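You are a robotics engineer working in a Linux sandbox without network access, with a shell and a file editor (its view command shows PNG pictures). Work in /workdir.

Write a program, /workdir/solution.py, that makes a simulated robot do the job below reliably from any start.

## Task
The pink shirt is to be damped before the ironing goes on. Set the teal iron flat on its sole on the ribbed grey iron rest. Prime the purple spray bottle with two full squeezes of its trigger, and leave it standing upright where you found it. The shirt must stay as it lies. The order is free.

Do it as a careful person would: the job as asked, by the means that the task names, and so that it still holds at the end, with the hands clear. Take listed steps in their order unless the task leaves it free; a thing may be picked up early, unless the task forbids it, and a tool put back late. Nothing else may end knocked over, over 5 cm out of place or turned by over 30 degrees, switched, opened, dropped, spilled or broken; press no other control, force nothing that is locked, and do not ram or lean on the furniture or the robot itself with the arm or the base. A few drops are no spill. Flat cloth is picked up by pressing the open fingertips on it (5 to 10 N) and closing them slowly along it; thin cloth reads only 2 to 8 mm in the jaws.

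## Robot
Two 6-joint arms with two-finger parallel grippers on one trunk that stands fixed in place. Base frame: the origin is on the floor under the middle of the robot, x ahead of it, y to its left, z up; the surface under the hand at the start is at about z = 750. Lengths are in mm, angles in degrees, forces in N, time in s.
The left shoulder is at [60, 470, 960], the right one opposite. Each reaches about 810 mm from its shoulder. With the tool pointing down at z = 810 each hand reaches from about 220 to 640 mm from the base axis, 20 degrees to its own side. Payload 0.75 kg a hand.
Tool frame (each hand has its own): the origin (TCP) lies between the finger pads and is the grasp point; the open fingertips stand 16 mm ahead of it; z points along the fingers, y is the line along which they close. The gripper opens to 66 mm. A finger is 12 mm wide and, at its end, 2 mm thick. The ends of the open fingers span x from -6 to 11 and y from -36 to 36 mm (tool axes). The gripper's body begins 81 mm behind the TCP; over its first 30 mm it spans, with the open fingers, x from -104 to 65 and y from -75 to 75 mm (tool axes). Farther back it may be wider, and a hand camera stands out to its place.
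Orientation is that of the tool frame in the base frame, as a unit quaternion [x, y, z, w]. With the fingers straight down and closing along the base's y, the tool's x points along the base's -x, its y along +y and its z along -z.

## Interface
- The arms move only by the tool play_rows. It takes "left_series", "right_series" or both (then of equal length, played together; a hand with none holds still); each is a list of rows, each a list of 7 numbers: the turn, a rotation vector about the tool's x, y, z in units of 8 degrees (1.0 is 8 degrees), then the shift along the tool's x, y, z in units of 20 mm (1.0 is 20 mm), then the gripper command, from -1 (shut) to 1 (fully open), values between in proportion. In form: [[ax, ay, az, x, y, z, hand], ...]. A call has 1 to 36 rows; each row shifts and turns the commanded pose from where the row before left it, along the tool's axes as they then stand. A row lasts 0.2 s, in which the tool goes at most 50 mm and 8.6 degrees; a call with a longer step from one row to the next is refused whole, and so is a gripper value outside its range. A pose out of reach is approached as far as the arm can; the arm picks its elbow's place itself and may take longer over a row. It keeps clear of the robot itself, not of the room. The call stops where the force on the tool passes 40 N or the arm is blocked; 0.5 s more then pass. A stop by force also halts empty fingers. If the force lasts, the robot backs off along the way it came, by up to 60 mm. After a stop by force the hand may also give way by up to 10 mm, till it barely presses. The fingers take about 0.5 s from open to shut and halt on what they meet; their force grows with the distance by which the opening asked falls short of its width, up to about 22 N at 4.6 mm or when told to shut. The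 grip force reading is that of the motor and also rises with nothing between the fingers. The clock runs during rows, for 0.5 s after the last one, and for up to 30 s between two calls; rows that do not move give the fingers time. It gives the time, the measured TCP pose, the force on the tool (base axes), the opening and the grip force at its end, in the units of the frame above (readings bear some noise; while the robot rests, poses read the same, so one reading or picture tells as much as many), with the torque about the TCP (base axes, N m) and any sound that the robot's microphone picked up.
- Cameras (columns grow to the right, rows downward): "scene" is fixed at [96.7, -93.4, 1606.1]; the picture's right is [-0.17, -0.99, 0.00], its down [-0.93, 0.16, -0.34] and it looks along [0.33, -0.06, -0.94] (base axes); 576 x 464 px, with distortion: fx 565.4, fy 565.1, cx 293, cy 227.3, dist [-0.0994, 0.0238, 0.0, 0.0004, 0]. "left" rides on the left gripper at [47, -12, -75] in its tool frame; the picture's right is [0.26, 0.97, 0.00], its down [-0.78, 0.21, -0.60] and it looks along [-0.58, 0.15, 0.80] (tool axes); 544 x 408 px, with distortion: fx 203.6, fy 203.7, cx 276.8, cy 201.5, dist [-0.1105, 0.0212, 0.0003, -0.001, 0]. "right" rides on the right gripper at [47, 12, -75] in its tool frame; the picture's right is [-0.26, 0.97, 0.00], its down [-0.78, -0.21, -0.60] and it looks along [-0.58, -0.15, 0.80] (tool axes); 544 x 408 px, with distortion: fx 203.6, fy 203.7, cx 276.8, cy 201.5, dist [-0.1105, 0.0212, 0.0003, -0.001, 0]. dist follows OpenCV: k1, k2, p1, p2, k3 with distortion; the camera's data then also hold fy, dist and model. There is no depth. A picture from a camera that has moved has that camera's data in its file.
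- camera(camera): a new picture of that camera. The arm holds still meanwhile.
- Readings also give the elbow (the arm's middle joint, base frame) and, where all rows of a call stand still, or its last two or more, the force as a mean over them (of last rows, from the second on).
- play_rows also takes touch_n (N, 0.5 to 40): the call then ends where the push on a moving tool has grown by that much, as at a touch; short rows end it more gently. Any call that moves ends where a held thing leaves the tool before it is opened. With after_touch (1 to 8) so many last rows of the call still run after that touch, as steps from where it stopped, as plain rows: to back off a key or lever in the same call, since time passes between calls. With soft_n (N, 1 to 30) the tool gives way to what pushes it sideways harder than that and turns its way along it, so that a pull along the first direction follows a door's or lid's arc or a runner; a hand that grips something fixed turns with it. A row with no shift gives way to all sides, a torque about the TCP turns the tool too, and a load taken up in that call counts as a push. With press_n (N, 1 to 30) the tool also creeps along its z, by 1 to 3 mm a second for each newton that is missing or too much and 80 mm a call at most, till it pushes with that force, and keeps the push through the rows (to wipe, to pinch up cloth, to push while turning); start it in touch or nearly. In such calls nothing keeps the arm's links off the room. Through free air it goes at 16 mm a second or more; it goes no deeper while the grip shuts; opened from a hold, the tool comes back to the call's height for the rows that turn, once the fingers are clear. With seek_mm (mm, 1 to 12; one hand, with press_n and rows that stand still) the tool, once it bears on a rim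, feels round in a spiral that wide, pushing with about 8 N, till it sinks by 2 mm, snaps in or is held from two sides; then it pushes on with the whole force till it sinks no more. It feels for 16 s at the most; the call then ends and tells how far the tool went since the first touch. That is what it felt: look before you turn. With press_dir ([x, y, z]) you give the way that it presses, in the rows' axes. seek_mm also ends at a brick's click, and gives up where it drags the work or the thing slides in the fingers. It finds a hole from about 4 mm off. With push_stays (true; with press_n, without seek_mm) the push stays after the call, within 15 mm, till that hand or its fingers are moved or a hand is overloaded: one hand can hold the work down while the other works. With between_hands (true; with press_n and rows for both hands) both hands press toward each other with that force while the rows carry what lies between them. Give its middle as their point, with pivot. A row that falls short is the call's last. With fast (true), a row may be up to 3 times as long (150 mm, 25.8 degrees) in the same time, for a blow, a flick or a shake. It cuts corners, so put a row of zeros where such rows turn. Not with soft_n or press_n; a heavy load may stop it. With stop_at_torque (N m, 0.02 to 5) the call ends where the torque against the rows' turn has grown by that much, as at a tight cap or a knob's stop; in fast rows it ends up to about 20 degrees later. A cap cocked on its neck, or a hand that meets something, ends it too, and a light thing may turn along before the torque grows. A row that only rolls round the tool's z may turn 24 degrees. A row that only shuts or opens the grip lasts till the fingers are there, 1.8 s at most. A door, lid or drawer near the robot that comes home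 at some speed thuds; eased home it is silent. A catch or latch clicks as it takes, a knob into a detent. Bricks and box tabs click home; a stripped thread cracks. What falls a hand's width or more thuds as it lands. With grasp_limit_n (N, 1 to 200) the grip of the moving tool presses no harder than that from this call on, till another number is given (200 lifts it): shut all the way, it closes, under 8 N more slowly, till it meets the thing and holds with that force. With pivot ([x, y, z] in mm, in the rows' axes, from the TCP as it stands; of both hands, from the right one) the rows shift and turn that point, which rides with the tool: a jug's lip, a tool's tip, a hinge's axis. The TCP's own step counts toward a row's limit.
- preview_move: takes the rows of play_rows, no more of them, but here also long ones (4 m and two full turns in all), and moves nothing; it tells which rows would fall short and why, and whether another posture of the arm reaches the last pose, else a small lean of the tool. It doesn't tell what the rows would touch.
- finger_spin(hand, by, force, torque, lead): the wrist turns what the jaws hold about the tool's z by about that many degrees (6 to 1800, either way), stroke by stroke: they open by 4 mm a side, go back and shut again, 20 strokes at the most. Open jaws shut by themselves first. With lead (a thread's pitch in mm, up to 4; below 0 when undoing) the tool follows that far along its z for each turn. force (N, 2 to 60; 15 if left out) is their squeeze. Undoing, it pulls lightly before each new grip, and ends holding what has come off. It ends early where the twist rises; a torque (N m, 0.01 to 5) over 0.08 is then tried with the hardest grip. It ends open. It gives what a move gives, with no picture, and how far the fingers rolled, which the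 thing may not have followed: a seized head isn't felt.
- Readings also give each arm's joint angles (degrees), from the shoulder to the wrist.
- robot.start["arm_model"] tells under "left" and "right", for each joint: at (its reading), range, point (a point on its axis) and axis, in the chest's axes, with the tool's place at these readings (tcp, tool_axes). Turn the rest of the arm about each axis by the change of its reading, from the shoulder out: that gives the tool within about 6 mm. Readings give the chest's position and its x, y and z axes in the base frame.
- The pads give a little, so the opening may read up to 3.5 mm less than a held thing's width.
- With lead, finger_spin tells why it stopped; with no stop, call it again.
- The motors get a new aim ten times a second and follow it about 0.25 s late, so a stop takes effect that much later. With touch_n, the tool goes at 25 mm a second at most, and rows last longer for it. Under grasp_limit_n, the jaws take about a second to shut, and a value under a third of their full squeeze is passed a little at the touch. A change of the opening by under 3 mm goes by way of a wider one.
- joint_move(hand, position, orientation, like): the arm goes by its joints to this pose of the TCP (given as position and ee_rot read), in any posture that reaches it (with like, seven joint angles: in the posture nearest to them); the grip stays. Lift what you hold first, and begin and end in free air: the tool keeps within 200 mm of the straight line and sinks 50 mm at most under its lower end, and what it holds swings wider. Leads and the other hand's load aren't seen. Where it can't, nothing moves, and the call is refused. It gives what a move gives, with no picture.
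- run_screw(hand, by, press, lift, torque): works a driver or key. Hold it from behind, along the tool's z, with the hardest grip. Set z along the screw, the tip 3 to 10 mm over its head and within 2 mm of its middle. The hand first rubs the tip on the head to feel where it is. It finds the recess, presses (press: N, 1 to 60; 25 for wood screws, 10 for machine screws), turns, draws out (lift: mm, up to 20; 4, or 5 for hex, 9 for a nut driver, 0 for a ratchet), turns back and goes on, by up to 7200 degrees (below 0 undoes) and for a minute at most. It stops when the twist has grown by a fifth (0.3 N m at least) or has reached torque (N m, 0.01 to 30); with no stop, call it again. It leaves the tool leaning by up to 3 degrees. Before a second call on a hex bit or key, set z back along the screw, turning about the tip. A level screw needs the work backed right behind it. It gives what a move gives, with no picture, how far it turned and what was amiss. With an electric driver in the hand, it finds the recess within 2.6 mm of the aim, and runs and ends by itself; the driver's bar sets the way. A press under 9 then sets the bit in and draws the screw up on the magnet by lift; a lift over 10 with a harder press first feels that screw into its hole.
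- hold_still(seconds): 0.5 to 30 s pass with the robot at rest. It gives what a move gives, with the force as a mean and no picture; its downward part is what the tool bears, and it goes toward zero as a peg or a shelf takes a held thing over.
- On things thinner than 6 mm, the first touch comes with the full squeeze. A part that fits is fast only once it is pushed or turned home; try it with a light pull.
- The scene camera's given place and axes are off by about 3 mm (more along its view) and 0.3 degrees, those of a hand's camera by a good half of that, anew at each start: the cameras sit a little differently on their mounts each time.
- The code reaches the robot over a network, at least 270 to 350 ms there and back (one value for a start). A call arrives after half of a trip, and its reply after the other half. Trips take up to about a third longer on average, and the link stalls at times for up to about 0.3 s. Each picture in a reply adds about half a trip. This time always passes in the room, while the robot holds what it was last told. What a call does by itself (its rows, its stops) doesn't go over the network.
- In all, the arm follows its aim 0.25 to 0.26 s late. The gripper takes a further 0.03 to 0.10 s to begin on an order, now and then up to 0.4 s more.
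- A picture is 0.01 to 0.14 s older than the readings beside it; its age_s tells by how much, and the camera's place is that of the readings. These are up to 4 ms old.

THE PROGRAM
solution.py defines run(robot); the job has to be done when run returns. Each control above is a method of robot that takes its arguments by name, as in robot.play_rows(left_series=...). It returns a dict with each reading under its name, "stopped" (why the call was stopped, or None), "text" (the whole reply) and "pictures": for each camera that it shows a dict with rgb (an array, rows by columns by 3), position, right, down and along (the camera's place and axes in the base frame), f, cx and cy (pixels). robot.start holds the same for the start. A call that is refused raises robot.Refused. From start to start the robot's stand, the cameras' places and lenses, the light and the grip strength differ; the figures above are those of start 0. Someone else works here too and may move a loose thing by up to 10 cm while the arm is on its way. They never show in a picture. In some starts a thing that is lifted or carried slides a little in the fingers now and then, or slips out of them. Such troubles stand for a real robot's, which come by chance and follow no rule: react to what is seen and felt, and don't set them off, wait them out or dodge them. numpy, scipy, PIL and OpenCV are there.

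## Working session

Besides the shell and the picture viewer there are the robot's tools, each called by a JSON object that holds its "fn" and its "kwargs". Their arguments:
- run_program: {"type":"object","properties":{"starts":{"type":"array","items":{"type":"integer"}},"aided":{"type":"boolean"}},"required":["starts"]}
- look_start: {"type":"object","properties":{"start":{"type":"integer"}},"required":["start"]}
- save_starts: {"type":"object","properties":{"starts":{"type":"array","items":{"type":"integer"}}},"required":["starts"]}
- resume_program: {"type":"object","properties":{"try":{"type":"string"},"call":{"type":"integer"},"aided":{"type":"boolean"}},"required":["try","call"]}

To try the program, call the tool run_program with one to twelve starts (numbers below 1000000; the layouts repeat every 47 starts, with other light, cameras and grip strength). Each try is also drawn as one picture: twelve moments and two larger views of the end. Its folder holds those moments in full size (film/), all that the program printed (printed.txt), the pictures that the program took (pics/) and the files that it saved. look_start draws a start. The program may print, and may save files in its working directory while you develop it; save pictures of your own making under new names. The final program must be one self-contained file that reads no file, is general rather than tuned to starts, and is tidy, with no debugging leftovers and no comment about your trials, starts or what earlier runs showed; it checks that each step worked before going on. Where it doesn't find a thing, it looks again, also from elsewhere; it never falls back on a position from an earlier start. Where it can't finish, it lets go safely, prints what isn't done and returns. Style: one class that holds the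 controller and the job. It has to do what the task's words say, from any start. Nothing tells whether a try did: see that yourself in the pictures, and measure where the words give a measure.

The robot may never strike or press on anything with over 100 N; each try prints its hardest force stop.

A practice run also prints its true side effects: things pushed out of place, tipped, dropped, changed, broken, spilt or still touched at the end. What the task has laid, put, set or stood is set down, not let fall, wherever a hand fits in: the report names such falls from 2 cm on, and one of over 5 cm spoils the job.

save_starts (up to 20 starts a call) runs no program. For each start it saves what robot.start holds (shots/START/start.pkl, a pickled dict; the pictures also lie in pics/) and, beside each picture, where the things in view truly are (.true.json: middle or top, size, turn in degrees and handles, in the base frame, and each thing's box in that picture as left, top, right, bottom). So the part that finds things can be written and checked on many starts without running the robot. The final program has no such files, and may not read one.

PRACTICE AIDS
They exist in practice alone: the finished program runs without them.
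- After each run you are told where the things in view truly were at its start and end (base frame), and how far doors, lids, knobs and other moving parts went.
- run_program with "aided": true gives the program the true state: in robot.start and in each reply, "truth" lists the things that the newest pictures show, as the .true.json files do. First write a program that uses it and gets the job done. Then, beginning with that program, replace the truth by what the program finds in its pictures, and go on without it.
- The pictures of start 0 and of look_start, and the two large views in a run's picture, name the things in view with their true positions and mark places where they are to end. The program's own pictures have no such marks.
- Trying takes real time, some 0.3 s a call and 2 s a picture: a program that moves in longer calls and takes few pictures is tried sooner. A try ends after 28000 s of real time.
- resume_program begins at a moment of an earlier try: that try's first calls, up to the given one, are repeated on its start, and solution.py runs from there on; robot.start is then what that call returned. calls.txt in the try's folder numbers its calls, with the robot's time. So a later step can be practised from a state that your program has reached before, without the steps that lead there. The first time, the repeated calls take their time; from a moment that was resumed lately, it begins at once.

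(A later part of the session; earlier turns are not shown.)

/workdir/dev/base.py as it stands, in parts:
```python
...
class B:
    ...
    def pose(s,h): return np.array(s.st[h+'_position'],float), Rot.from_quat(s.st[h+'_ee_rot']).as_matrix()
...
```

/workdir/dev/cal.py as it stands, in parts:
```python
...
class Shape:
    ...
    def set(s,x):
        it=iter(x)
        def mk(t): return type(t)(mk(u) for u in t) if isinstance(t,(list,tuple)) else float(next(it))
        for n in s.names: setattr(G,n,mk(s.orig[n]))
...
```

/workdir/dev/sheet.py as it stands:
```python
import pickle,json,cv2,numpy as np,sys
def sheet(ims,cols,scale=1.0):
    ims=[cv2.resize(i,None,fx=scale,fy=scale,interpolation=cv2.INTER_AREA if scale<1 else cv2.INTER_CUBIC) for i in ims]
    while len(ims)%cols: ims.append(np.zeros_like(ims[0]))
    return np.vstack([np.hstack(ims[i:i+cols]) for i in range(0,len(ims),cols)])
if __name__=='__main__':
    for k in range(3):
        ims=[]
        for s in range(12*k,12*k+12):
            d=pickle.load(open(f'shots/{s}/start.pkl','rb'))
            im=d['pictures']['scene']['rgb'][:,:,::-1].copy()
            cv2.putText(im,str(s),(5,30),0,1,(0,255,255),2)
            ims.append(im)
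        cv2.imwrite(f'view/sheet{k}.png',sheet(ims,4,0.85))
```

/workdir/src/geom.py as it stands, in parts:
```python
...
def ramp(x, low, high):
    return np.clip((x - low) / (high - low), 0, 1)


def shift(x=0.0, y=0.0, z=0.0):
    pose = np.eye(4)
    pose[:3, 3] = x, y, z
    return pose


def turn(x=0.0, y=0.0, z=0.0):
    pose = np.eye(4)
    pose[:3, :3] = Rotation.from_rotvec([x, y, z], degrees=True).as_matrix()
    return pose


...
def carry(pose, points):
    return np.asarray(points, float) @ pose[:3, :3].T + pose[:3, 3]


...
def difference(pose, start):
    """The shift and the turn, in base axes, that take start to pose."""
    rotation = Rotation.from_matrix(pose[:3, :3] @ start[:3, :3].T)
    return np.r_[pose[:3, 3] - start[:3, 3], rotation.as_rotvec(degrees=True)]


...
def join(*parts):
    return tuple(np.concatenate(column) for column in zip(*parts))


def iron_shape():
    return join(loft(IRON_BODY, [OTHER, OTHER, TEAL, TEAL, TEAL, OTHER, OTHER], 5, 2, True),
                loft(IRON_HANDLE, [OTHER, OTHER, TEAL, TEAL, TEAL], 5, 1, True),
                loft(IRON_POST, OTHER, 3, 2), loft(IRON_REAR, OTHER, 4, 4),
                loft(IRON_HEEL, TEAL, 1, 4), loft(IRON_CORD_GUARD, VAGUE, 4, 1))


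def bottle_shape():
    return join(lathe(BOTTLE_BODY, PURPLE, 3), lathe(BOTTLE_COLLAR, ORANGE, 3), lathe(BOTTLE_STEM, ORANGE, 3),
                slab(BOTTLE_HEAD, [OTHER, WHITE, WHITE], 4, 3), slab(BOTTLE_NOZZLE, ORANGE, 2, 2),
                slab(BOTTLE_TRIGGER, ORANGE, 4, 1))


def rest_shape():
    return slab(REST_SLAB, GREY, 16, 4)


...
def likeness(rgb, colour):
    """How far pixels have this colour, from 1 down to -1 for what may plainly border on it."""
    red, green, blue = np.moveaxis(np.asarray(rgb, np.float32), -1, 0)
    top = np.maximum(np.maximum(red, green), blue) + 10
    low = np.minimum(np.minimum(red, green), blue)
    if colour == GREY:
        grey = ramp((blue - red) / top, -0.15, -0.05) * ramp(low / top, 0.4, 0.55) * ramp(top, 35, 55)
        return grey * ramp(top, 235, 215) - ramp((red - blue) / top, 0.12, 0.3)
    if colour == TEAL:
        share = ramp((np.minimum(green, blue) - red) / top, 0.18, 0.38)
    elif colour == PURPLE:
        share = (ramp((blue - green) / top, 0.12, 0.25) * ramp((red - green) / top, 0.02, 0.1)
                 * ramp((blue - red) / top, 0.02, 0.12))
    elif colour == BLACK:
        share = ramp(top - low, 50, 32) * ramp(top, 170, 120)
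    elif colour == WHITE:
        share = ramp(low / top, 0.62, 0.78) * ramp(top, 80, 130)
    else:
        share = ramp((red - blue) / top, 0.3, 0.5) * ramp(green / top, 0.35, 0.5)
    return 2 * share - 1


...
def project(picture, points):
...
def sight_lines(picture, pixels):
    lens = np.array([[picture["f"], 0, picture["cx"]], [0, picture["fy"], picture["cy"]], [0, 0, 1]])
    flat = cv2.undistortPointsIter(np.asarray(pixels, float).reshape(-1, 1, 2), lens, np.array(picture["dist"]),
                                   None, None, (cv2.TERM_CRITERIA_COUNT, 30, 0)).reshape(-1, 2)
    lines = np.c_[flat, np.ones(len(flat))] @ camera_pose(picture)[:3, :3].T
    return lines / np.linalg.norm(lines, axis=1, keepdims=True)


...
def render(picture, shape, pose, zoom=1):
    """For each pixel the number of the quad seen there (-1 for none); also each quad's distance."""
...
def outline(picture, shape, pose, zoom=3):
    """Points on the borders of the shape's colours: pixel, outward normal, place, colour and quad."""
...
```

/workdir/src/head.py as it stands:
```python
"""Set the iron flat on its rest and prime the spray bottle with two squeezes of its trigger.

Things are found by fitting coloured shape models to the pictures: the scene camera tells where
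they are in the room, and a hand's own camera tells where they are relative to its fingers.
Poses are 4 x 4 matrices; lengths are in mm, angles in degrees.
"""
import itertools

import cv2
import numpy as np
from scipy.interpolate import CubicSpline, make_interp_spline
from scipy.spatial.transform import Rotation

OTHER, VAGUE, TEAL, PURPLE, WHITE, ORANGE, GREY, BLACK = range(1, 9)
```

```bash
cd /workdir; cat dev/base.py; cat dev/cal.py dev/cal_o.py dev/viz.py dev/showlog.py
```

```text
import numpy as np, cv2, pickle, json
from scipy.spatial.transform import Rotation as Rot
np.set_printoptions(precision=1, suppress=True, linewidth=160)
def unit(v): v=np.asarray(v,float); return v/np.linalg.norm(v)
def frame(z,y):
    z=unit(z); y=np.asarray(y,float); y=unit(y-z*(y@z)); return np.column_stack([np.cross(y,z),y,z])
def rz(d): return Rot.from_euler('z',d,degrees=True).as_matrix()
def ry(d): return Rot.from_euler('y',d,degrees=True).as_matrix()
def rx(d): return Rot.from_euler('x',d,degrees=True).as_matrix()
DOWN=frame([0,0,-1],[0,1,0])
class B:
    def __init__(s,robot):
        s.r=robot; s.st=robot.start; s.g={'left':1.0,'right':1.0}; s.log=[]
        s.cmd={h:s.pose(h) for h in ('left','right')}
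    def pose(s,h): return np.array(s.st[h+'_position'],float), Rot.from_quat(s.st[h+'_ee_rot']).as_matrix()
    def rows(s,h,p,R,step=25,dstep=6,g=None):
        p0,R0=s.cmd[h]; w=Rot.from_matrix(R0.T@R).as_rotvec()
        n=max(1,int(np.ceil(max(np.linalg.norm(p-p0)/step,np.degrees(np.linalg.norm(w))/dstep))))
        if g is not None: s.g[h]=g
        out=[]
        for i in range(n):
            Ri=R0@Rot.from_rotvec(w*i/n).as_matrix()
            out.append([*(np.degrees(w)/n/8),*(Ri.T@(p-p0)/n/20),s.g[h]])
        return [[float(x) for x in r] for r in out]
    def go(s,h,p,R,step=25,dstep=6,g=None,say=True,**kw):
        p=np.array(p,float); rows=s.rows(h,p,R,step,dstep,g)
        for i in range(0,len(rows),36):
            s.st=s.r.play_rows(**{h+'_series':rows[i:i+36]},**kw)
            if s.st['stopped']: break
        s.cmd[h]=(p,R)
        if say: s.say(h)
    def say(s,h,tag=''):
        a,b=s.pose(h); p,R=s.cmd[h]
        print(tag,h,'t',s.st['time'],'cmd',p,'err',a-p,'rot',np.degrees(Rot.from_matrix(b@R.T).as_rotvec()),'F',s.st[h+'_contact_force'],'M',s.st[h+'_moment'],'w',s.st[h+'_width'],s.st[h+'_grasp_force'],'q',s.st[h+'_joint angles'],s.st['stopped'],list(s.st.get('pictures',{})))
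    def pic(s,c,tag=''):
        r=s.r.camera(camera=c); s.log.append((tag,c,r,{k:v for k,v in s.st.items() if k!='pictures'})); return r
    def save(s): pickle.dump(s.log,open('log.pkl','wb'))
    def truth(s,r,name):
        for t in r.get('truth',[]):
            if t['name']==name: return t
def fk(m,q):
    R=np.eye(3); t=np.zeros(3); pts=[]
    for i in range(7):
        a=np.array(m['axis'][i]); p=np.array(m['point'][i]); pts.append(R@p+t)
        if not a.any(): continue
        Ri=Rot.from_rotvec(unit(a)*np.radians(q[i]-m['at'][i])).as_matrix()
        t=t+R@(p-Ri@p); R=R@Ri
    return R@np.array(m['tcp'])+t+[0,0,960], R@np.array(m['tool_axes']).T, np.array(pts)+[0,0,960]
def ik(m,p,R,q0):
    from scipy.optimize import least_squares
    idx=[0,1,3,4,5,6]; lo=np.array(m['range'])[idx,0]; hi=np.array(m['range'])[idx,1]
    def f(x):
        q=np.zeros(7); q[idx]=x; a,b,_=fk(m,q)
        return np.r_[a-p,200*Rot.from_matrix(R.T@b).as_rotvec()]
    r=least_squares(f,np.clip(np.array(q0,float)[idx],lo+1e-3,hi-1e-3),bounds=(lo,hi),max_nfev=40)
    q=np.zeros(7); q[idx]=r.x
    return q,np.linalg.norm(r.fun)
def path_ok(m,q,p0,R0,p,R):
    w=Rot.from_matrix(R0.T@R).as_rotvec()
    for u in np.linspace(0,1,9)[1:]:
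        q,e=ik(m,p0+(p-p0)*u,R0@Rot.from_rotvec(w*u).as_matrix(),q)
        if e>.5 or q[3]<20: return None
    return q
def servo(b,h,p,R,n=4,tol=1.5):
    for i in range(n):
        a,Q=b.pose(h); c,C=b.cmd[h]
        if np.linalg.norm(p-a)<tol: break
        b.go(h,c+(p-a),R@Q.T@C,say=False)
    b.say(h,'servo')
def tr(b,tag,cam='scene'):
    r=b.pic(cam,tag)
    for t in r.get('truth',[]):
        if t['name'] in('iron','silicone iron rest','linen spray'): print('   ',tag,t['name'],t['centre'],t['yaw'],t['tilt'],t['foot_top_z'],t.get('handles'))
        if t['name'] in('heat dial','linen spray trigger'): print('   ',tag,t['name'],t['axis'],t['pivot'],t['now'])
    return r
import sys,time,pickle; sys.path.insert(0,'dev')
import numpy as np, cv2, G
from scipy.spatial.transform import Rotation as Rot
from viz import draw
from sheet import sheet
np.set_printoptions(precision=1, suppress=True, linewidth=170)
def withpose(p,T): return dict(p,position=T[:3,3].copy(),right=T[:3,0].copy(),down=T[:3,1].copy(),along=T[:3,2].copy())
def tool(st,c):
    T=G.shift(*st[c+'_position']); T[:3,:3]=Rot.from_quat(st[c+'_ee_rot']).as_matrix(); return T
def intool(p,st,c): return withpose(p,G.inverse(tool(st,c))@G.camera_pose(p))
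def fmask(p,st,c,w=None):
    m=(G.render(intool(p,st,c),G.finger_shape(st[c+'_width'] if w is None else w),np.eye(4))[0]>=0).astype(np.uint8)
    return dict(p,fingers=cv2.dilate(m,np.ones((13,13))))
class Shape:
    def __init__(s,fn,spec):
        "spec: name -> sigma array (0 = fixed)"
        s.fn=fn; s.names=list(spec); s.orig={n:getattr(G,n) for n in spec}
        s.x=np.concatenate([s.flat(s.orig[n]) for n in s.names]); s.x0=s.x.copy()
        s.sig=np.concatenate([np.resize(np.ravel(spec[n]),len(s.flat(s.orig[n]))) for n in s.names]).astype(float)
        s.sig[s.x0==0]=0; s.free=np.flatnonzero(s.sig>0)
    def flat(s,t): return np.concatenate([s.flat(u) for u in t]) if isinstance(t,(list,tuple)) else np.array([t],float)
    def set(s,x):
        it=iter(x)
        def mk(t): return type(t)(mk(u) for u in t) if isinstance(t,(list,tuple)) else float(next(it))
        for n in s.names: setattr(G,n,mk(s.orig[n]))
    def update(s):
        J=[]; s.set(s.x); c=s.fn()[0].mean(1)
        for k in s.free:
            x=s.x.copy(); x[k]+=.01; s.set(x); J.append((s.fn()[0].mean(1)-c)/.01)
        s.set(s.x); s.mesh=s.fn(); s.J=np.array(J).transpose(1,2,0) if J else np.zeros((len(c),3,0))
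    def dump(s):
        s.set(np.round(s.x,1)); out=''.join(f'{n} = {getattr(G,n)!r}\n'.replace('.0,',',').replace('.0)',')') for n in s.names); s.set(s.x); return out
from cal import *
import json
I0=G.turn(z=178.5)@G.turn(y=-6.3); I0[:3,3]=np.array([460,-107,817])-59*I0[:3,2]
OBJ=[I0,G.shift(450,0,750)@G.turn(z=90),G.shift(360,-230,750)@G.turn(z=90)]
def layout(s):
    t=[t for t in json.load(open(f'shots/{s}/pics/000_scene.true.json'))['things'] if t['name']=='silicone iron rest'][0]
    return np.array(t['centre'])-[360,-230,755]
def sh(p,d): return dict(p,position=p['position']-d)
views=[]  # tag, pic, sigma, group, objects
V,C,R,X=pickle.load(open('dev/ba.pkl','rb')); L=[e for e in pickle.load(open('runs/004_start6/log.pkl','rb')) if e[1]!='scene']
for (t,c,p),a,b,e in zip(V,C,R,L):
    p=fmask(p,e[3],c); p=dict(p,position=a,right=b[:,0],down=b[:,1],along=b[:,2]); views.append([t,p,np.array([1.5,1.5,1.5,.3,.3,.3]),1,(0,1,2)])
for s in range(36):
    d=pickle.load(open(f'shots/{s}/start.pkl','rb')); views.append([f's{s}',sh(d['pictures']['scene'],layout(s)),np.array([3,3,4,.3,.3,.3]),0,(0,1,2)])
    views.append([f'l{s}',sh(fmask(d['pictures']['left'],d,'left'),layout(s)),np.array([8,8,8,3,3,3.]),0,(0,1,2)])
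for t,c,r,st in pickle.load(open('runs/003_start4/log.pkl','rb'))[2:10]:
    views.append(['n'+t,sh(fmask(r['pictures'][c],st,c),layout(4)),np.array([8,8,8,3,3,3.]),0,(0,1)])
for t,c,r,st in pickle.load(open('runs/005_start6/log.pkl','rb'))[:2]:
    views.append(['n'+t,fmask(r['pictures'][c],st,c),np.array([8,8,8,3,3,3.]),0,(0,1,2)])
for t,c,r,st in pickle.load(open('runs/004_start6/log.pkl','rb'))[:1]: views.append([t,r['pictures'][c],np.array([3,3,4,.3,.3,.3]),0,(0,1,2)])
sb=np.ones((8,6,3))*[1,2,2]; sb[:2]=0; sb[:,-1,0]=3; sb[:2,-1,0]=0; sb[7]=0
sbot=np.ones((8,4))*[0,2,2,.4]; sbot[-1,3]=0
S=[Shape(G.iron_shape,{'IRON_BODY':sb,'IRON_HANDLE':[1.5,2,2],'IRON_POST':[2,2,2],'IRON_REAR':[2,2,2],'IRON_HEEL':[2,2,2]}),
   Shape(G.bottle_shape,{'BOTTLE_BODY':sbot,'BOTTLE_COLLAR':[2,1,1,0],'BOTTLE_STEM':[0,1,1,0],'BOTTLE_HEAD':[2,2,2,2,1],'BOTTLE_NOZZLE':[1,1,1,1,1],'BOTTLE_TRIGGER':[1.5,1,1.5,1,1]}),
   Shape(G.rest_shape,{'REST_SLAB':0})]
S[1].free=S[1].free; o=np.cumsum([0]+[len(s.free) for s in S]); N=o[-1]+7
cam0=[G.camera_pose(v[1]) for v in views]; dl=[np.zeros(6) for v in views]; gl=np.zeros(7); ctr=np.array([450,-80,830.])
def cam(i):
    T=cam0[i].copy()
    if views[i][3]:
        Rg=G.turn(*gl[3:6])[:3,:3]; T[:3,3]=ctr+(1+gl[6]/100)*Rg@(T[:3,3]-ctr)+gl[:3]; T[:3,:3]=Rg@T[:3,:3]
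    return G.moved(T,dl[i])
for it in range(26):
    for s in S: s.update()
    whole=G.join(*[(G.carry(T,s.mesh[0]),s.mesh[1]) for s,T in zip(S,OBJ)]); qo=np.cumsum([0]+[len(s.mesh[0]) for s in S])
    H=np.zeros((N,N)); g=np.zeros(N)
    for k,s in enumerate(S):
        j=np.arange(o[k],o[k+1]); H[j,j]+=1/s.sig[s.free]**2; g[j]-=(s.x-s.x0)[s.free]/s.sig[s.free]**2
    gs=np.array([10,10,10,3,3,3,1.]); H[-7:,-7:]+=np.diag(1/gs**2); g[-7:]-=gl/gs**2
    reach=max(2.5,16*.82**it); sc=max(.6,reach/5); keep=[]; Q=[]
    for i,(t,p,sig,grp,objs) in enumerate(views):
        T=cam(i); p=withpose(p,T); px,n,pl,col,q=G.outline(p,whole,np.eye(4),3 if reach<5 else 2)
        off,seen=G.find_edges(p,px,n,col,reach); A=-G.edge_slopes(p,n,pl,T[:3,3]); B=np.zeros((len(q),N))
        for k,s in enumerate(S):
            m=(q>=qo[k])&(q<qo[k+1]); B[m,o[k]:o[k+1]]=np.einsum('ni,nik->nk',-A[m,:3]@OBJ[k][:3,:3],s.J[q[m]-qo[k]])*(it>7)
        if grp: B[:,-7:-1]=-G.edge_slopes(p,n,pl,ctr); B[:,-1]=A[:,:3]@(T[:3,3]-ctr)/100
        ok=np.mean((seen&(abs(off)<1.2))[col!=G.ORANGE]); Q.append(ok)
        W=seen/(1+(off/sc)**2)**2/(2*sc)**2*(1 if ok>.3 or it<=7 else .01)
        Hi=np.linalg.inv(A.T*W@A+np.diag(1/sig**2)); ga=A.T*W@off-dl[i]/sig**2; X=A.T*W@B
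        H+=B.T*W@B-X.T@Hi@X; g+=B.T*W@off-X.T@Hi@ga; keep.append((Hi,ga,X))
    dx=np.linalg.solve(H+np.diag(np.diag(H))*.002+.3*np.eye(N),g)
    for k,s in enumerate(S): s.x[s.free]+=dx[o[k]:o[k+1]]
    gl+=dx[-7:]; dl=[d+Hi@(ga-X@dx) for d,(Hi,ga,X) in zip(dl,keep)]
    if it%5==0: print(it,np.mean(Q).round(3),gl,flush=True)
print([(v[0],round(float(q),2)) for v,q in zip(views,Q) if q<.45])
out=S[0].dump()+S[1].dump(); open('dev/fitted.txt','w').write(out); print(out)
D=np.array([d for v,d in zip(views,dl) if v[0][0]=='s']); print('scene',D.mean(0),D.std(0))
D=np.array([d for v,d in zip(views,dl) if v[0][0]=='l']); print('left',D.mean(0),D.std(0))
P={v[0]:withpose(v[1],cam(i)) for i,v in enumerate(views)}; pickle.dump((P,OBJ),open('dev/calviews.pkl','wb'))
ims=[draw(G,P[t],S[k].mesh,OBJ[k],440,t) for k,t in ((0,'i270_22'),(0,'i215_60'),(0,'i180_70'),(0,'g25_30_70'),(0,'s1'),(0,'nat'),(1,'b170_40'),(1,'b110_50'),(1,'i180_55'),(1,'s1'),(1,'nb60_7_920'),(1,'l1'))]
cv2.imwrite('view/r.png',sheet(ims,4))
import numpy as np,cv2
def draw(G,p,shape,pose,size=400,label='',reach=3,full=False):
    px,n,pl,col,q=G.outline(p,shape,pose)
    if len(px)==0: return np.zeros((size,size,3),np.uint8)
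    off,seen=G.find_edges(p,px,n,col,reach)
    lo,hi=px.min(0),px.max(0); c=(lo+hi)/2; s=size/((hi-lo).max()*1.1+14)
    A=np.array([[s,0,size/2-s*c[0]],[0,s,size/2-s*c[1]]])
    im=cv2.warpAffine(p['rgb'][:,:,::-1],A,(size,size),flags=cv2.INTER_CUBIC)
    for a,o,k in zip(px,off,seen):
        u=(a-c)*s+size/2
        cv2.circle(im,tuple(np.rint(u*16).astype(int)),22,(0,255,0) if k and abs(o)<1.2 else (0,0,255),-1,cv2.LINE_AA,4)
    cv2.putText(im,label,(4,16),0,.5,(0,0,0),3);cv2.putText(im,label,(4,16),0,.5,(0,255,255),1)
    return im
import sys; sys.path.insert(0,'dev')
from lib import *
from sheet import sheet
L=pickle.load(open(sys.argv[1]+'/log.pkl','rb'))
cam=sys.argv[2]; sel=sys.argv[3] if len(sys.argv)>3 else ':'
cols=int(sys.argv[4]) if len(sys.argv)>4 else 3; sc=float(sys.argv[5]) if len(sys.argv)>5 else 1
ims=[]
for i,(tag,c,r,st) in enumerate(L):
    if c!=cam: continue
    im=r['pictures'][c]['rgb'][:,:,::-1].copy()
    cv2.putText(im,f'{i} {tag}',(5,20),0,.6,(0,255,0),2); ims.append(im)
ims=eval(f'ims[{sel}]')
cv2.imwrite('view/log.png',sheet(ims,cols,sc))
```

View /workdir/start0/pics/000_scene.png

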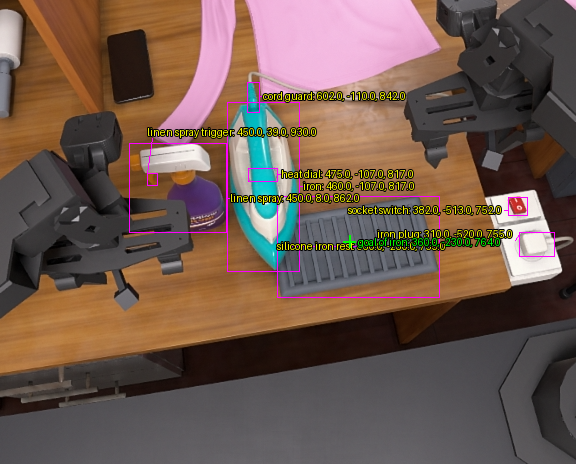

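```bash
cd /workdir; cat dev/e1.py; cat dev/e3.py; cat shots/0/pics/000_scene.true.json | head -c 3500; python dev/showlog.py runs/003_start4 left 'slice(0,9)' 3 1 2>&1 | tail -1; python dev/showlog.py runs/003_start4 left 0:9 3 0.8
```

```text
def run(robot):
    b=B(robot)
    print(robot.start['truth'])
    bot=np.array(b.truth(robot.start,'linen spray')['centre']); ir=np.array(b.truth(robot.start,'iron')['centre'])
    b.go('left',[300,380,1080],DOWN); print(b.st['text']); print(b.st.keys())
    b.go('right',[300,-400,1080],DOWN)
    for i in range(2): b.go('right',[300,-400,1080],DOWN)
    r=b.pic('scene','clear'); print(r.keys()); print(r['text'])
    H=frame([1,0,0],[0,-1,0])
    b.go('left',[330,200,1050],DOWN)
    print(robot.preview_move(left_series=b.rows('left',np.array([bot[0]-150,bot[1]+7,930]),frame([1,0,0],[0,1,0]),40,8))['text'])
    H=frame([1,0,0],[0,1,0])
    b.go('left',[bot[0]-170,bot[1]+7,1000],H); b.pic('left','b0')
    for d,dy,z in ((150,7,920),(100,7,920),(60,7,920),(60,7,890),(60,7,950),(60,40,920),(60,-25,920),(100,7,880)):
        b.go('left',[bot[0]-d,bot[1]+dy,z],H); b.pic('left',f'b{d}_{dy}_{z}')
    b.pic('scene','near')
    for a in (-30,-60,-90):
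        b.go('left',bot*[1,1,0]+[0,0,920]+rz(a)@[-130,0,0],rz(a)@H); b.pic('left',f'a{a}')
    b.go('left',[300,380,1080],DOWN)
    for dx,dy,z in ((0,-40,1040),(33,0,1000),(33,0,940)):
        b.go('right',[ir[0]+dx,ir[1]+dy,z+60],rz(0)@DOWN); b.pic('right',f'i{dx}_{z}')
    b.go('right',[ir[0]+33,ir[1]-150,1050],DOWN)
    for a in (45,90):
      b.go('right',[ir[0],ir[1]-90,980],rz(a)@DOWN); b.pic('right',f'ia{a}')
    b.go('right',[ir[0],ir[1]-120,900],rz(90)@DOWN); b.pic('right',f'ia90low')
    b.go('right',[ir[0]+20,ir[1]-140,850],rz(90)@ry(-20)@DOWN); b.pic('right',f'ia90low2')
    b.go('right',[ir[0]-80,ir[1]-130,950],rz(90)@DOWN); b.pic('right',f'rest')
    b.save()
def run(robot):
    b=B(robot); M=robot.start['arm_model']
    I=np.array(b.truth(robot.start,'iron')['centre']); rest=np.array(b.truth(robot.start,'silicone iron rest')['centre'])
    b.go('left',[300,380,1080],DOWN); b.go('right',[300,-400,1080],DOWN)
    RI=rz(178.5)@ry(-6.3); OI=I-59*RI[:,2]
    G=OI+RI@[-15,0,101]+[0,-5,0]; R=rx(22)@ry(-8)@DOWN
    b.go('right',G-R[:,2]*110,R); b.go('right',G-R[:,2]*50,R); servo(b,'right',G-R[:,2]*50,R); b.pic('right','pre')
    b.go('right',b.cmd['right'][0]+R[:,2]*50,b.cmd['right'][1],step=10); servo(b,'right',G,R); b.pic('right','at')
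    b.st=robot.hold_still(seconds=.5); b.say('right','still')
    for g in (0.2,-1,-1): b.go('right',*b.cmd['right'],g=g)
    b.pic('right','shut'); tr(b,'shut')
    for k in range(5):
        b.go('right',b.cmd['right'][0]+[0,0,10],b.cmd['right'][1],step=4); tr(b,f'lift{k}')
    b.pic('right','lifted')
    b.st=robot.hold_still(seconds=3); b.say('right','still'); tr(b,'held')
    c,C=b.cmd['right']
    goal=rest+[0,-38,0]; d=(goal-G)*[1,1,0]
    b.go('right',c+d*[.3,.6,0],C,step=10); tr(b,'m1')
    b.go('right',c+d*[.7,1,0],rz(-45)@C,step=10,dstep=4); tr(b,'m2'); b.pic('right','m2')
    b.go('right',c+d,rz(-88.5)@C,step=10,dstep=4); tr(b,'m3'); b.pic('right','m3')
    for k in range(6):
        b.go('right',b.cmd['right'][0]-[0,0,8],b.cmd['right'][1],step=3); tr(b,f'low{k}')
    b.go('right',*b.cmd['right'],g=.3);b.go('right',*b.cmd['right'],g=1); tr(b,'open'); b.pic('right','open')
    c,C=b.cmd['right']; b.go('right',c-C[:,2]*90,C); b.go('right',[300,-400,1080],DOWN); tr(b,'end')
    b.save()
{"time_s": 0.0, "things": [{"name": "iron", "centre": [460.0, -107.0, 817.0], "size": [246.0, 108.0, 118.0], "yaw": 179.0, "tilt": 6, "foot_top_z": [745.0, 888.0], "handles": [[493.0, -108.0, 858.0]], "box": [227, 102, 299, 271]}, {"name": "silicone iron rest", "centre": [360.0, -230.0, 755.0], "size": [250.0, 130.0, 11.0], "yaw": -90.0, "tilt": 0, "foot_top_z": [750.0, 761.0], "box": [277, 196, 439, 297]}, {"name": "linen spray trigger", "centre": [450.0, 39.0, 930.0], "handles": [[450.0, 46.0, 925.0]], "moves": "turns", "axis": [-1.0, 0.0, 0.0], "pivot": [450.0, 35.0, 953.0], "now": -0.0, "shut_open": [0.0, 20.0], "box": [147, 173, 157, 185]}, {"name": "linen spray", "centre": [450.0, 8.0, 862.0], "size": [99.0, 52.0, 225.0], "yaw": -90.0, "tilt": 0, "foot_top_z": [750.0, 975.0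], "box": [129, 143, 226, 232]}, {"name": "heat dial", "centre": [475.0, -107.0, 817.0], "handles": [[475.0, -107.0, 818.0]], "moves": "turns", "axis": [0.11, 0.0, 0.99], "pivot": [475.0, -107.0, 813.0], "now": 0.0, "shut_open": [0.0, 270.0], "box": [248, 168, 277, 181]}, {"name": "iron plug", "centre": [310.0, -520.0, 755.0], "size": [34.0, 50.0, 45.0], "yaw": 0.0, "tilt": 0, "foot_top_z": [732.0, 777.0], "box": [519, 232, 554, 256]}, {"name": "socket switch", "centre": [382.0, -513.0, 752.0], "handles": [[383.0, -513.0, 756.0]], "moves": "turns", "axis": [0.0, 1.0, 0.0], "pivot": [382.0, -513.0, 750.0], "now": 12.0, "shut_open": [-12.0, 12.0], "box": [508, 197, 527, 215]}, {"name": "cord guard", "centre": [602.0, -110.0, 842.0], "moves": "turns", "axis": [-0.03, -1.0, 0.0], "pivot": [571.0, -110.0, 849.0], "now": -10.0, "shut_open": [-10.0, 100.0], "box": [247, 82, 259, 112]}]}
```

View /workdir/view/log.png

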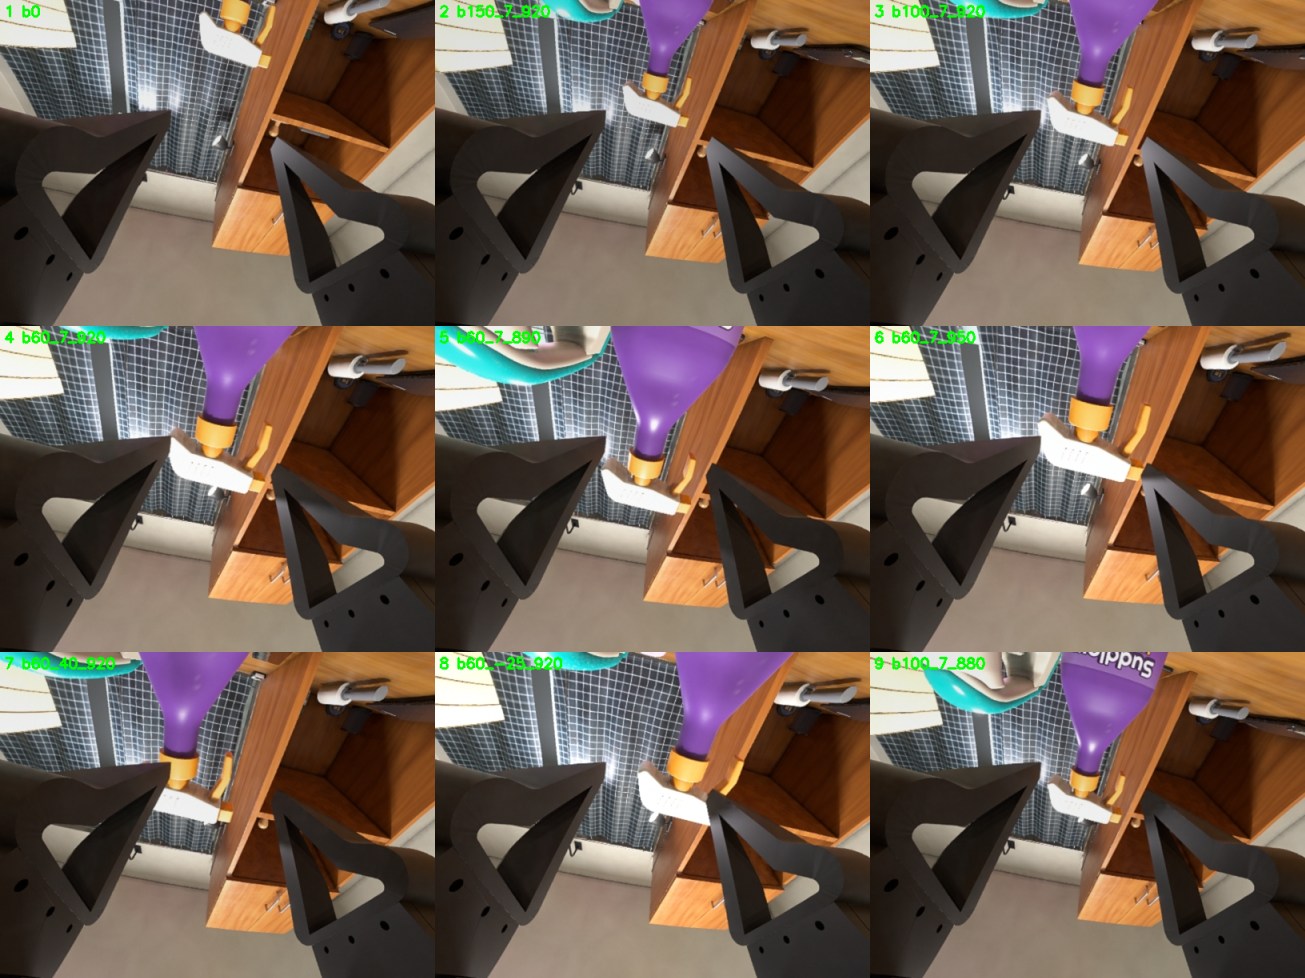

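```bash
cd /workdir; python - <<'E'
import re
s=open('src/shapes.py').read()
import ast
fit={}
for l in open('dev/fitted.txt'):
    n,v=l.split(' = '); fit[n]=ast.literal_eval(v)
open('src/shapes_draft.py','w').write(s)
def rnd(t): 
    if isinstance(t,(list,tuple)): return type(t)(rnd(u) for u in t)
    return int(round(t))
for n in ('IRON_BODY','IRON_HANDLE','IRON_POST','IRON_REAR','IRON_HEEL'):
    rows=rnd(fit[n])
    if n in('IRON_BODY','IRON_HANDLE'): body=''.join(f'    {r},\n' for r in rows)
    else:
        k=3 if len(rows)==5 else 2
        body='    '+', '.join(map(str,rows[:k]))+',\n    '+', '.join(map(str,rows[k:]))+',\n'
    s=re.sub(n+r' = \[\n.*?\n\]\n',n+' = [\n'+body+']\n',s,count=1,flags=re.S)
open('src/shapes.py','w').write(s)
E
cat src/head.py src/shapes.py src/geom.py > dev/G.py; sed -n 1,32p src/shapes.py
cat > dev/col.py <<'E'
from cal import *
P,OBJ=pickle.load(open('dev/calviews.pkl','rb'))
whole=G.join(*[(G.carry(T,s[0]),s[1]) for s,T in zip((G.iron_shape(),G.bottle_shape(),G.rest_shape()),OBJ)])
D={}
for t,p in P.items():
    if t[0] in 'ln': continue
    cv,_=G.render(p,whole,np.eye(4)); paint=np.r_[whole[1],0][cv]
    for c in (G.TEAL,G.PURPLE,G.WHITE,G.ORANGE,G.GREY):
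        m=cv2.erode((paint==c).astype(np.uint8),np.ones((5,5)))>0
        if 'fingers' in p: m&=p['fingers']==0
        x=p['rgb'][m]
        if len(x): D.setdefault(c,[]).append(x[np.random.choice(len(x),min(len(x),150))])
    m=cv2.dilate((paint>0).astype(np.uint8),np.ones((7,7)))==0
    x=p['rgb'][m]; D.setdefault(0,[]).append(x[np.random.choice(len(x),1500)])
im=np.full((900,900,3),255,np.uint8)
ims=[]
for c in (0,G.TEAL,G.PURPLE,G.WHITE,G.ORANGE,G.GREY):
    im=np.full((450,450,3),255,np.uint8); x=np.concatenate(D[c]).astype(float); top=x.max(1)+10
    u=(x[:,0]-x[:,1])/top; v=(x[:,2]-x[:,1])/top
    for k in np.arange(-.8,.9,.2):
        a=int(225+k*250); cv2.line(im,(a,0),(a,449),(0,0,0) if abs(k)<.01 else (220,220,220)); cv2.line(im,(0,a),(449,a),(0,0,0) if abs(k)<.01 else (220,220,220))
    im[np.clip(225-v*250,0,449).astype(int),np.clip(225+u*250,0,449).astype(int)]=x[:,::-1]*.85
    ims.append(im)
cv2.imwrite('view/r.png',sheet(ims,3))
E
python dev/col.py
```

```text
# A loft is the left half of a part, as curves of (x, y, z) points, with the colour between each
# curve and the next. The iron's x runs to its nose, the bottle's to its nozzle; z is up from the foot.
IRON_BODY = [
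    [(-78, 0, 0), (-35, 0, 0), (10, 0, 0), (55, 0, 0), (90, 0, 0), (120, 0, 0)],
    [(-78, 47, 0), (-35, 51, 0), (10, 49, 0), (55, 37, 0), (90, 20, 0), (120, 0, 0)],
    [(-78, 49, 6), (-35, 53, 7), (10, 49, 5), (55, 37, 4), (92, 20, 5), (122, 0, 6)],
    [(-78, 51, 12), (-35, 53, 15), (11, 51, 16), (55, 40, 17), (91, 24, 17), (123, 0, 18)],
    [(-78, 50, 16), (-35, 53, 19), (10, 48, 27), (53, 35, 29), (85, 20, 31), (113, 0, 32)],
    [(-78, 47, 20), (-35, 48, 27), (9, 39, 32), (48, 26, 35), (72, 14, 37), (92, 0, 36)],
    [(-78, 44, 45), (-35, 40, 46), (10, 30, 46), (45, 26, 48), (69, 21, 49), (85, 0, 48)],
    [(-78, 0, 54), (-35, 0, 54), (10, 0, 54), (45, 0, 54), (68, 0, 54), (84, 0, 54)],
]
IRON_HANDLE = [
    [(-118, 0, 90), (-80, 0, 88), (-30, 0, 91), (15, 0, 88), (45, 0, 81), (62, 0, 76), (72, 0, 75)],
    [(-118, 12, 90), (-80, 12, 91), (-30, 12, 94), (15, 13, 91), (45, 14, 83), (62, 10, 77), (72, 0, 76)],
    [(-118, 20, 93), (-80, 17, 101), (-30, 15, 104), (15, 17, 102), (46, 18, 94), (64, 12, 82), (71, 0, 79)],
    [(-118, 18, 98), (-80, 15, 110), (-30, 14, 111), (15, 16, 108), (46, 16, 101), (64, 13, 87), (70, 0, 82)],
    [(-118, 10, 104), (-80, 9, 113), (-30, 10, 114), (15, 12, 112), (45, 10, 106), (63, 9, 93), (70, 0, 84)],
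    [(-118, 0, 105), (-80, 0, 114), (-30, 0, 117), (15, 0, 115), (46, 0, 108), (63, 0, 95), (70, 0, 86)],
]
IRON_POST = [
    [(32, 0, 52), (30, 0, 82)], [(38, 24, 48), (34, 15, 82)],
    [(66, 14, 48), (60, 12, 77)], [(87, 0, 48), (73, 0, 75)],
]
IRON_REAR = [
    [(-116, 0, 15), (-78, 0, 15)], [(-116, 46, 15), (-78, 48, 18)], [(-116, 39, 48), (-78, 44, 46)],
    [(-114, 19, 93), (-78, 15, 92)], [(-114, 0, 92), (-78, 0, 92)],
]
IRON_HEEL = [
    [(-122, 0, 11), (-116, 0, 11)], [(-124, 50, 13), (-115, 49, 12)], [(-123, 41, 49), (-113, 40, 48)],
    [(-124, 19, 98), (-116, 20, 99)], [(-124, 0, 97), (-116, 0, 97)],
]
```

View /workdir/view/r.png

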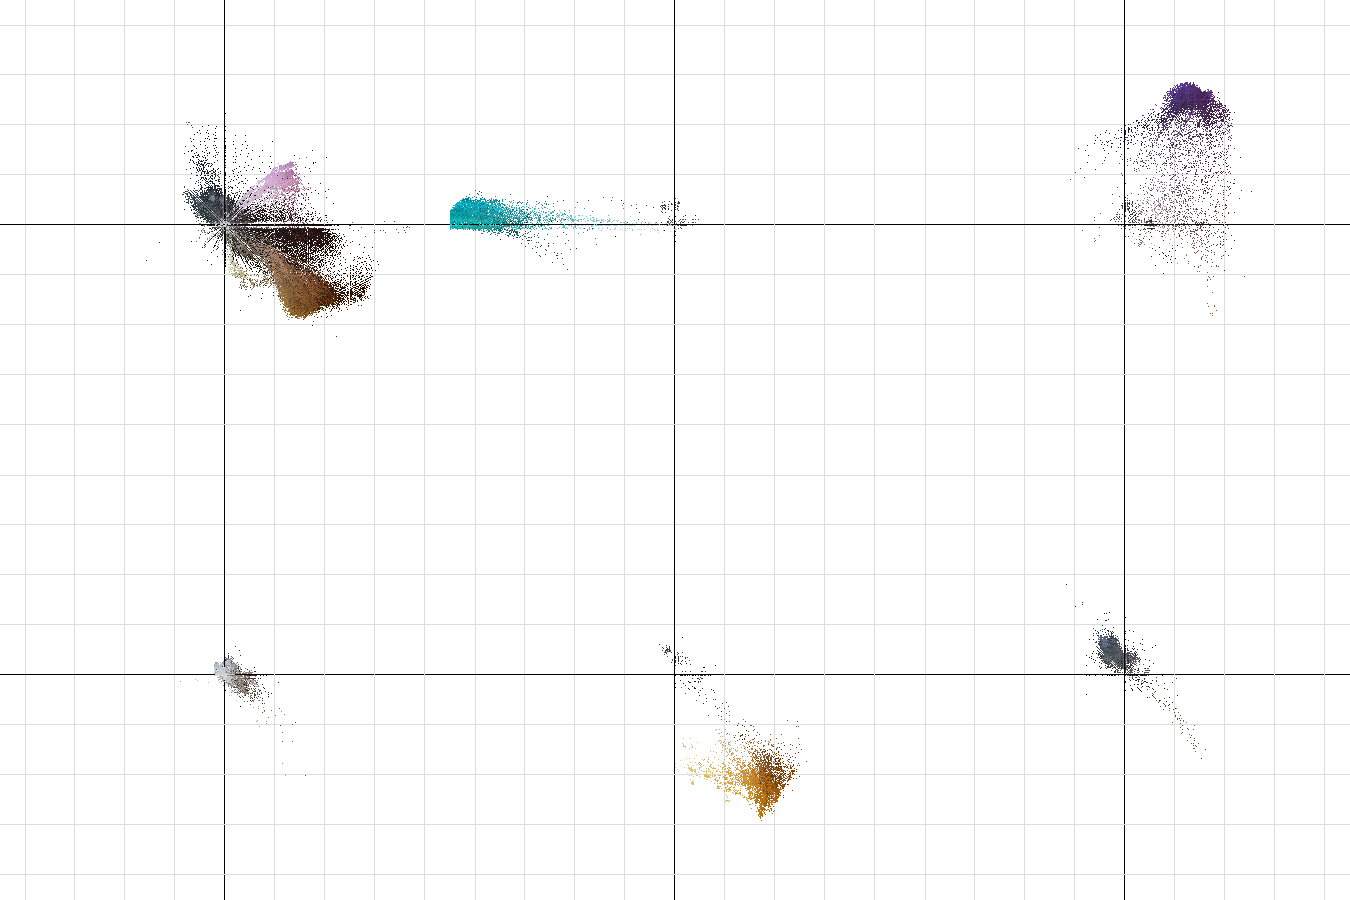

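```bash
cd /workdir; python - <<'E'
s=open('src/geom.py').read()
s=s.replace('''        share = (ramp((blue - green) / top, 0.12, 0.25) * ramp((red - green) / top, 0.02, 0.1)
                 * ramp((blue - red) / top, 0.02, 0.12))
''','''        share = (ramp((blue - green) / top, 0.05, 0.2) * ramp((red - green) / top, 0.02, 0.1)
                 * ramp(low / top, 0.7, 0.58))
''')
s+='''

def colour_map(picture, colour):
    """The likeness of each pixel to a colour; nothing is known of what the fingers hide."""
    maps = picture.setdefault("maps", {})
    if colour not in maps:
        like = likeness(cv2.GaussianBlur(picture["rgb"], (0, 0), 0.8), colour)
        maps[colour] = cv2.GaussianBlur(like, (0, 0), 1.2) * (1 - picture.get("fingers", 0))
    return maps[colour]


def slide(picture, shape, pose, reach, level=False):
    """The pose shifted by up to reach pixels (level, or across the view) to suit the colours, and how well."""
    pixel, normal, place, colour, _ = outline(picture, shape, pose, 2)
    if len(pixel) < 15:
        return pose, 0.0
    steps = np.arange(-reach, reach + 1, 2)
    score = np.zeros((len(steps), len(steps)))
    for each in set(colour.tolist()):
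        like = np.pad(colour_map(picture, each), reach + 8)
        for depth, sign in ((-4, 1), (-1.5, 1), (2, -1), (5, -1)):
            for x, y in np.rint(pixel + depth * normal + 8)[colour == each].astype(int):
                score += sign * like[y:y + 2 * reach + 1:2, x:x + 2 * reach + 1:2]
    row, column = np.unravel_index(score.argmax(), score.shape)
    middle = place.mean(0)
    line = sight_lines(picture, project(picture, middle) + steps[[column, row]])[0]
    offset = middle - picture["position"]
    depth = offset[2] / min(line[2], -0.1) if level else np.linalg.norm(offset)
    return shift(*(line * depth - offset)) @ pose, score.max() / (4 * len(pixel))


def search(picture, shape, colour, table):
    """Look all over a picture for a shape that stands on the table: its pose and the share of edges met."""
    like = np.maximum(colour_map(picture, colour), 0)
    if colour == GREY:
        brightness = np.log(cv2.GaussianBlur(picture["rgb"].mean(2), (0, 0), 0.8) + 20)
        like = like * np.minimum(np.hypot(*np.gradient(brightness)), 0.04)
    like = cv2.GaussianBlur(like, (0, 0), 18)
    height = table + shape[0][shape[1] == colour][..., 2].mean()
    trials = []
    while like.max() > 0 and len(trials) < 72:
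        pixel = np.unravel_index(like.argmax(), like.shape)[::-1]
        like[like < 0.3 * like.max()] = 0
        cv2.circle(like, tuple(map(int, pixel)), 50, 0, -1)
        line = sight_lines(picture, pixel)[0]
        x, y, _ = picture["position"] + line * (height - picture["position"][2]) / min(line[2], -0.1)
        trials += [slide(picture, shape, shift(x, y, table) @ turn(z=yaw), 36, True) for yaw in range(0, 360, 15)]
    trials.sort(key=lambda trial: -trial[1])
    spread = {TEAL: (20, 20, 5, 4, 4, 10)}.get(colour, (20, 20, 0.1, 0.1, 0.1, 10))
    fits = [fit(picture, shape, pose, spread) for pose, _ in trials[:4]]
    return max(fits, key=lambda result: result[1], default=(None, 0.0))
'''
open('src/geom.py','w').write(s)
E
cat src/head.py src/shapes.py src/geom.py > dev/G.py
cat > dev/t6.py <<'E'
from cal import *
import json
I0=G.turn(z=178.5)@G.turn(y=-6.3); I0[:3,3]=np.array([460,-107,817])-59*I0[:3,2]
OBJ=[I0,G.shift(450,0,750)@G.turn(z=90),G.shift(360,-230,750)@G.turn(z=90)]
def layout(s):
    t=[t for t in json.load(open(f'shots/{s}/pics/000_scene.true.json'))['things'] if t['name']=='silicone iron rest'][0]
    return np.array(t['centre'])-[360,-230,755]
S=(G.iron_shape(),G.bottle_shape(),G.rest_shape())
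if __name__=='__main__':
  for s in range(36):
    p=pickle.load(open(f'shots/{s}/start.pkl','rb'))['pictures']['scene']; out=''
    for sh,c,T in zip(S,(G.TEAL,G.PURPLE,G.GREY),OBJ):
        t=time.time(); pose,share=G.search(p,sh,c,750); d=G.difference(pose,G.shift(*layout(s))@T)
        if c==G.GREY: d=G.difference(pose@G.turn(z=180),G.shift(*layout(s))@T) if abs(d[5])>90 else d
        out+=f' | {share:.2f} {time.time()-t:.1f}s '+' '.join(f'{x:5.1f}' for x in (d if c==G.TEAL else d[[0,1,5]]))
    print(f'{s:2d}',out,flush=True)
E
python dev/t6.py
```

```text
 0  | 0.83 0.9s  -2.3  -2.6  -3.1  -0.1  -1.4  -0.3 | 0.78 0.5s  -3.4  -3.6  -1.2 | 0.61 0.6s  -4.4  -2.1  -0.1
 1  | 0.91 0.9s   5.0   5.9  -2.5   0.3  -1.5   0.0 | 0.73 0.5s   3.0   5.1  -0.3 | 0.63 0.7s   2.0   7.0  -0.7
 2  | 0.90 0.9s  -3.3   0.2  -2.2   0.1  -1.2  -0.1 | 0.74 0.5s  -3.8   0.3  -0.4 | 0.72 0.7s  -5.6   1.0  -0.2
 3  | 0.92 0.8s   3.7   3.7  -9.2   0.3  -1.4  -0.3 | 0.71 0.4s  -1.3   0.8  -0.1 | 0.56 0.5s   0.3   3.6  -0.1
 4  | 0.59 0.6s  14.9  -1.4  -8.4  -0.4  -2.4   0.4 | 0.45 0.4s   9.2  -1.1  -1.5 | 0.62 0.6s 891.9 -218.8   8.0
 5  | 0.79 0.8s   7.6   1.2  -4.8   0.3  -2.2  -0.2 | 0.83 0.5s   3.6  -1.0   0.0 | 0.76 0.6s -77.3 -303.0 -90.0
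 6  | 0.87 0.9s   1.7   1.7  -7.9  -0.0  -1.2   0.3 | 0.64 0.5s  -2.3   0.2  -0.5 | 0.60 0.6s   0.6   4.0   0.4
 7  | 0.89 0.9s   1.0   2.3  -8.4  -0.0  -1.1  -0.2 | 0.79 0.5s  -1.0   1.0  -0.3 | 0.64 0.6s  -1.9   1.0  -0.6
 8  | 0.89 0.8s   1.0   1.2  -6.1   0.1  -2.3  -0.4 | 0.82 0.4s  -2.7  -1.0  -1.0 | 0.66 0.6s  -2.6  -1.1   0.2
 9  | 0.91 0.9s   6.0   4.2  -6.1   0.1  -1.8  -0.1 | 0.81 0.5s   2.3   2.2   0.5 | 0.71 0.7s   3.1   4.1   0.1
10  | 0.70 0.9s  -2.7   2.4  -6.7   0.4  -1.8   0.0 | 0.77 0.5s  -6.2  -0.8  -0.7 | 0.40 0.7s  -8.3  -0.6   0.4
11  | 0.92 0.9s   2.0   0.8  -7.2   0.3  -0.3   0.1 | 0.61 0.5s  -0.3   0.4  -0.2 | 0.49 0.7s  -0.7   6.2  -1.2
12  | 0.86 0.9s   1.3   3.7  -9.2   0.3  -2.0  -0.4 | 0.79 0.5s  -3.6  -0.1  -0.5 | 0.57 0.6s  -2.0   1.7   0.2
13  | 0.93 0.8s   1.6   5.8  -6.5   0.3  -1.9  -0.3 | 0.76 0.4s  -1.6   3.5  -0.8 | 0.68 0.5s  -2.6   6.5  -0.9
14  | 0.88 0.8s   5.5  -2.4   0.3  -0.1  -1.0   0.0 | 0.70 0.5s   4.2  -2.9   2.3 | 0.43 0.5s   2.0   0.1  -1.0
15  | 0.56 0.9s   7.7  -6.4  -5.3  -0.7  -2.4   0.2 | 0.19 0.4s   3.8  -5.3  -0.1 | 0.78 0.7s   3.0  -2.8  -0.2
16  | 0.87 1.0s   4.0  -2.4  -6.0   0.3  -1.4  -0.2 | 0.68 0.5s   2.0  -3.2  -0.3 | 0.37 0.7s  -0.9  -1.7  -0.7
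17  | 0.86 0.9s   6.0   3.7 -10.5   0.3  -1.7   0.0 | 0.73 0.5s   0.7   1.1  -0.7 | 0.44 0.7s   3.7   3.0   0.3
18  | 0.85 0.9s   9.5  -1.8  -6.1   0.0  -2.7   0.1 | 0.78 0.5s   5.4  -1.6   0.0 | 0.54 0.6s   6.5  -1.8   0.4
19  | 0.90 0.9s   7.2   2.7  -4.8   0.4  -1.9  -0.1 | 0.72 0.5s   5.2   1.4  -0.5 | 0.58 0.6s   2.3   0.4  -1.1
20  | 0.67 0.9s   9.9   3.8  -4.8   0.5  -2.1  -0.6 | 0.78 0.5s   7.0   1.5  -0.9 | 0.65 0.7s   6.3   2.4  -0.2
21  | 0.94 0.9s   7.6   6.1  -6.6   0.4  -1.5  -0.2 | 0.68 0.5s   4.4   3.3  -1.4 | 0.60 0.6s   4.6   5.0  -0.0
22  | 0.78 1.0s   7.0  -1.0  -1.4  -0.1  -2.1   0.2 | 0.68 0.5s   4.7  -1.0  -0.4 | 0.75 0.7s   3.2   0.1  -0.4
23  | 0.87 0.9s   0.6  -0.6  -4.2   0.5  -0.9   0.1 | 0.26 0.5s -281.7 -431.8 140.2 | 0.45 0.7s  -1.9   4.9  -1.1
24  | 0.95 1.0s   7.3   5.4  -7.7   0.5  -1.4  -0.1 | 0.59 0.5s   2.6   1.4  -1.2 | 0.57 0.7s   4.1   3.4   0.1
25  | 0.93 0.8s   4.1   6.6  -5.7   0.1  -1.5   0.1 | 0.81 0.4s   1.0   4.7  -0.2 | 0.39 0.5s   0.1   3.1  -0.8
26  | 0.88 0.8s   5.8   3.1  -5.2   0.1  -1.6  -0.2 | 0.81 0.4s   2.0   1.2  -0.5 | 0.61 0.6s   3.5   2.8   0.1
27  | 0.87 0.8s   5.6   0.3  -7.9  -0.0  -1.9  -0.0 | 0.74 0.4s   1.4  -1.6  -0.1 | 0.67 0.6s   3.2   2.0   0.2
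28  | 0.89 0.8s   2.4   2.5  -6.4   0.2  -1.1  -0.1 | 0.67 0.5s  -0.7   0.6  -0.7 | 0.58 0.6s   0.6   4.0   0.1
29  | 0.69 0.9s  -1.5   4.5  -7.7   0.1  -1.4   0.2 | 0.48 0.5s  -6.0   5.5  -2.6 | 0.77 0.6s 903.8 -25.7 -89.7
30  | 0.90 1.0s  -8.0   0.5  -6.5   0.2  -0.4  -0.1 | 0.76 0.5s  -8.5   0.2  -0.3 | 0.54 0.6s  -8.8 -58.5   1.6
31  | 0.89 0.9s  10.7  -0.6  -5.8   0.3  -1.4  -0.0 | 0.71 0.5s   6.7  -1.2  -0.8 | 0.52 0.7s   9.1   3.4  -0.1
32  | 0.91 0.9s   3.0  -1.0  -5.2   0.0  -1.5  -0.4 | 0.85 0.5s   0.1  -2.7  -1.1 | 0.59 0.7s  -0.2  -0.9  -0.1
33  | 0.91 0.9s   2.7  -3.2  -5.9   0.2  -1.0  -0.1 | 0.78 0.4s  -0.2  -3.8  -0.8 | 0.53 0.6s   1.1  -3.6  -0.2
34  | 0.89 0.9s  -1.0  -1.8  -3.3   0.2  -0.3   0.0 | 0.74 0.5s  -1.8  -3.8  -0.6 | 0.74 0.7s  -2.0   1.7  -0.1
35  | 0.92 0.9s  -5.0   1.7  -1.8   0.3  -0.6  -0.3 | 0.73 0.5s  -4.1   1.1  -0.6 | 0.74 0.7s  -7.8   3.1  -0.7
```

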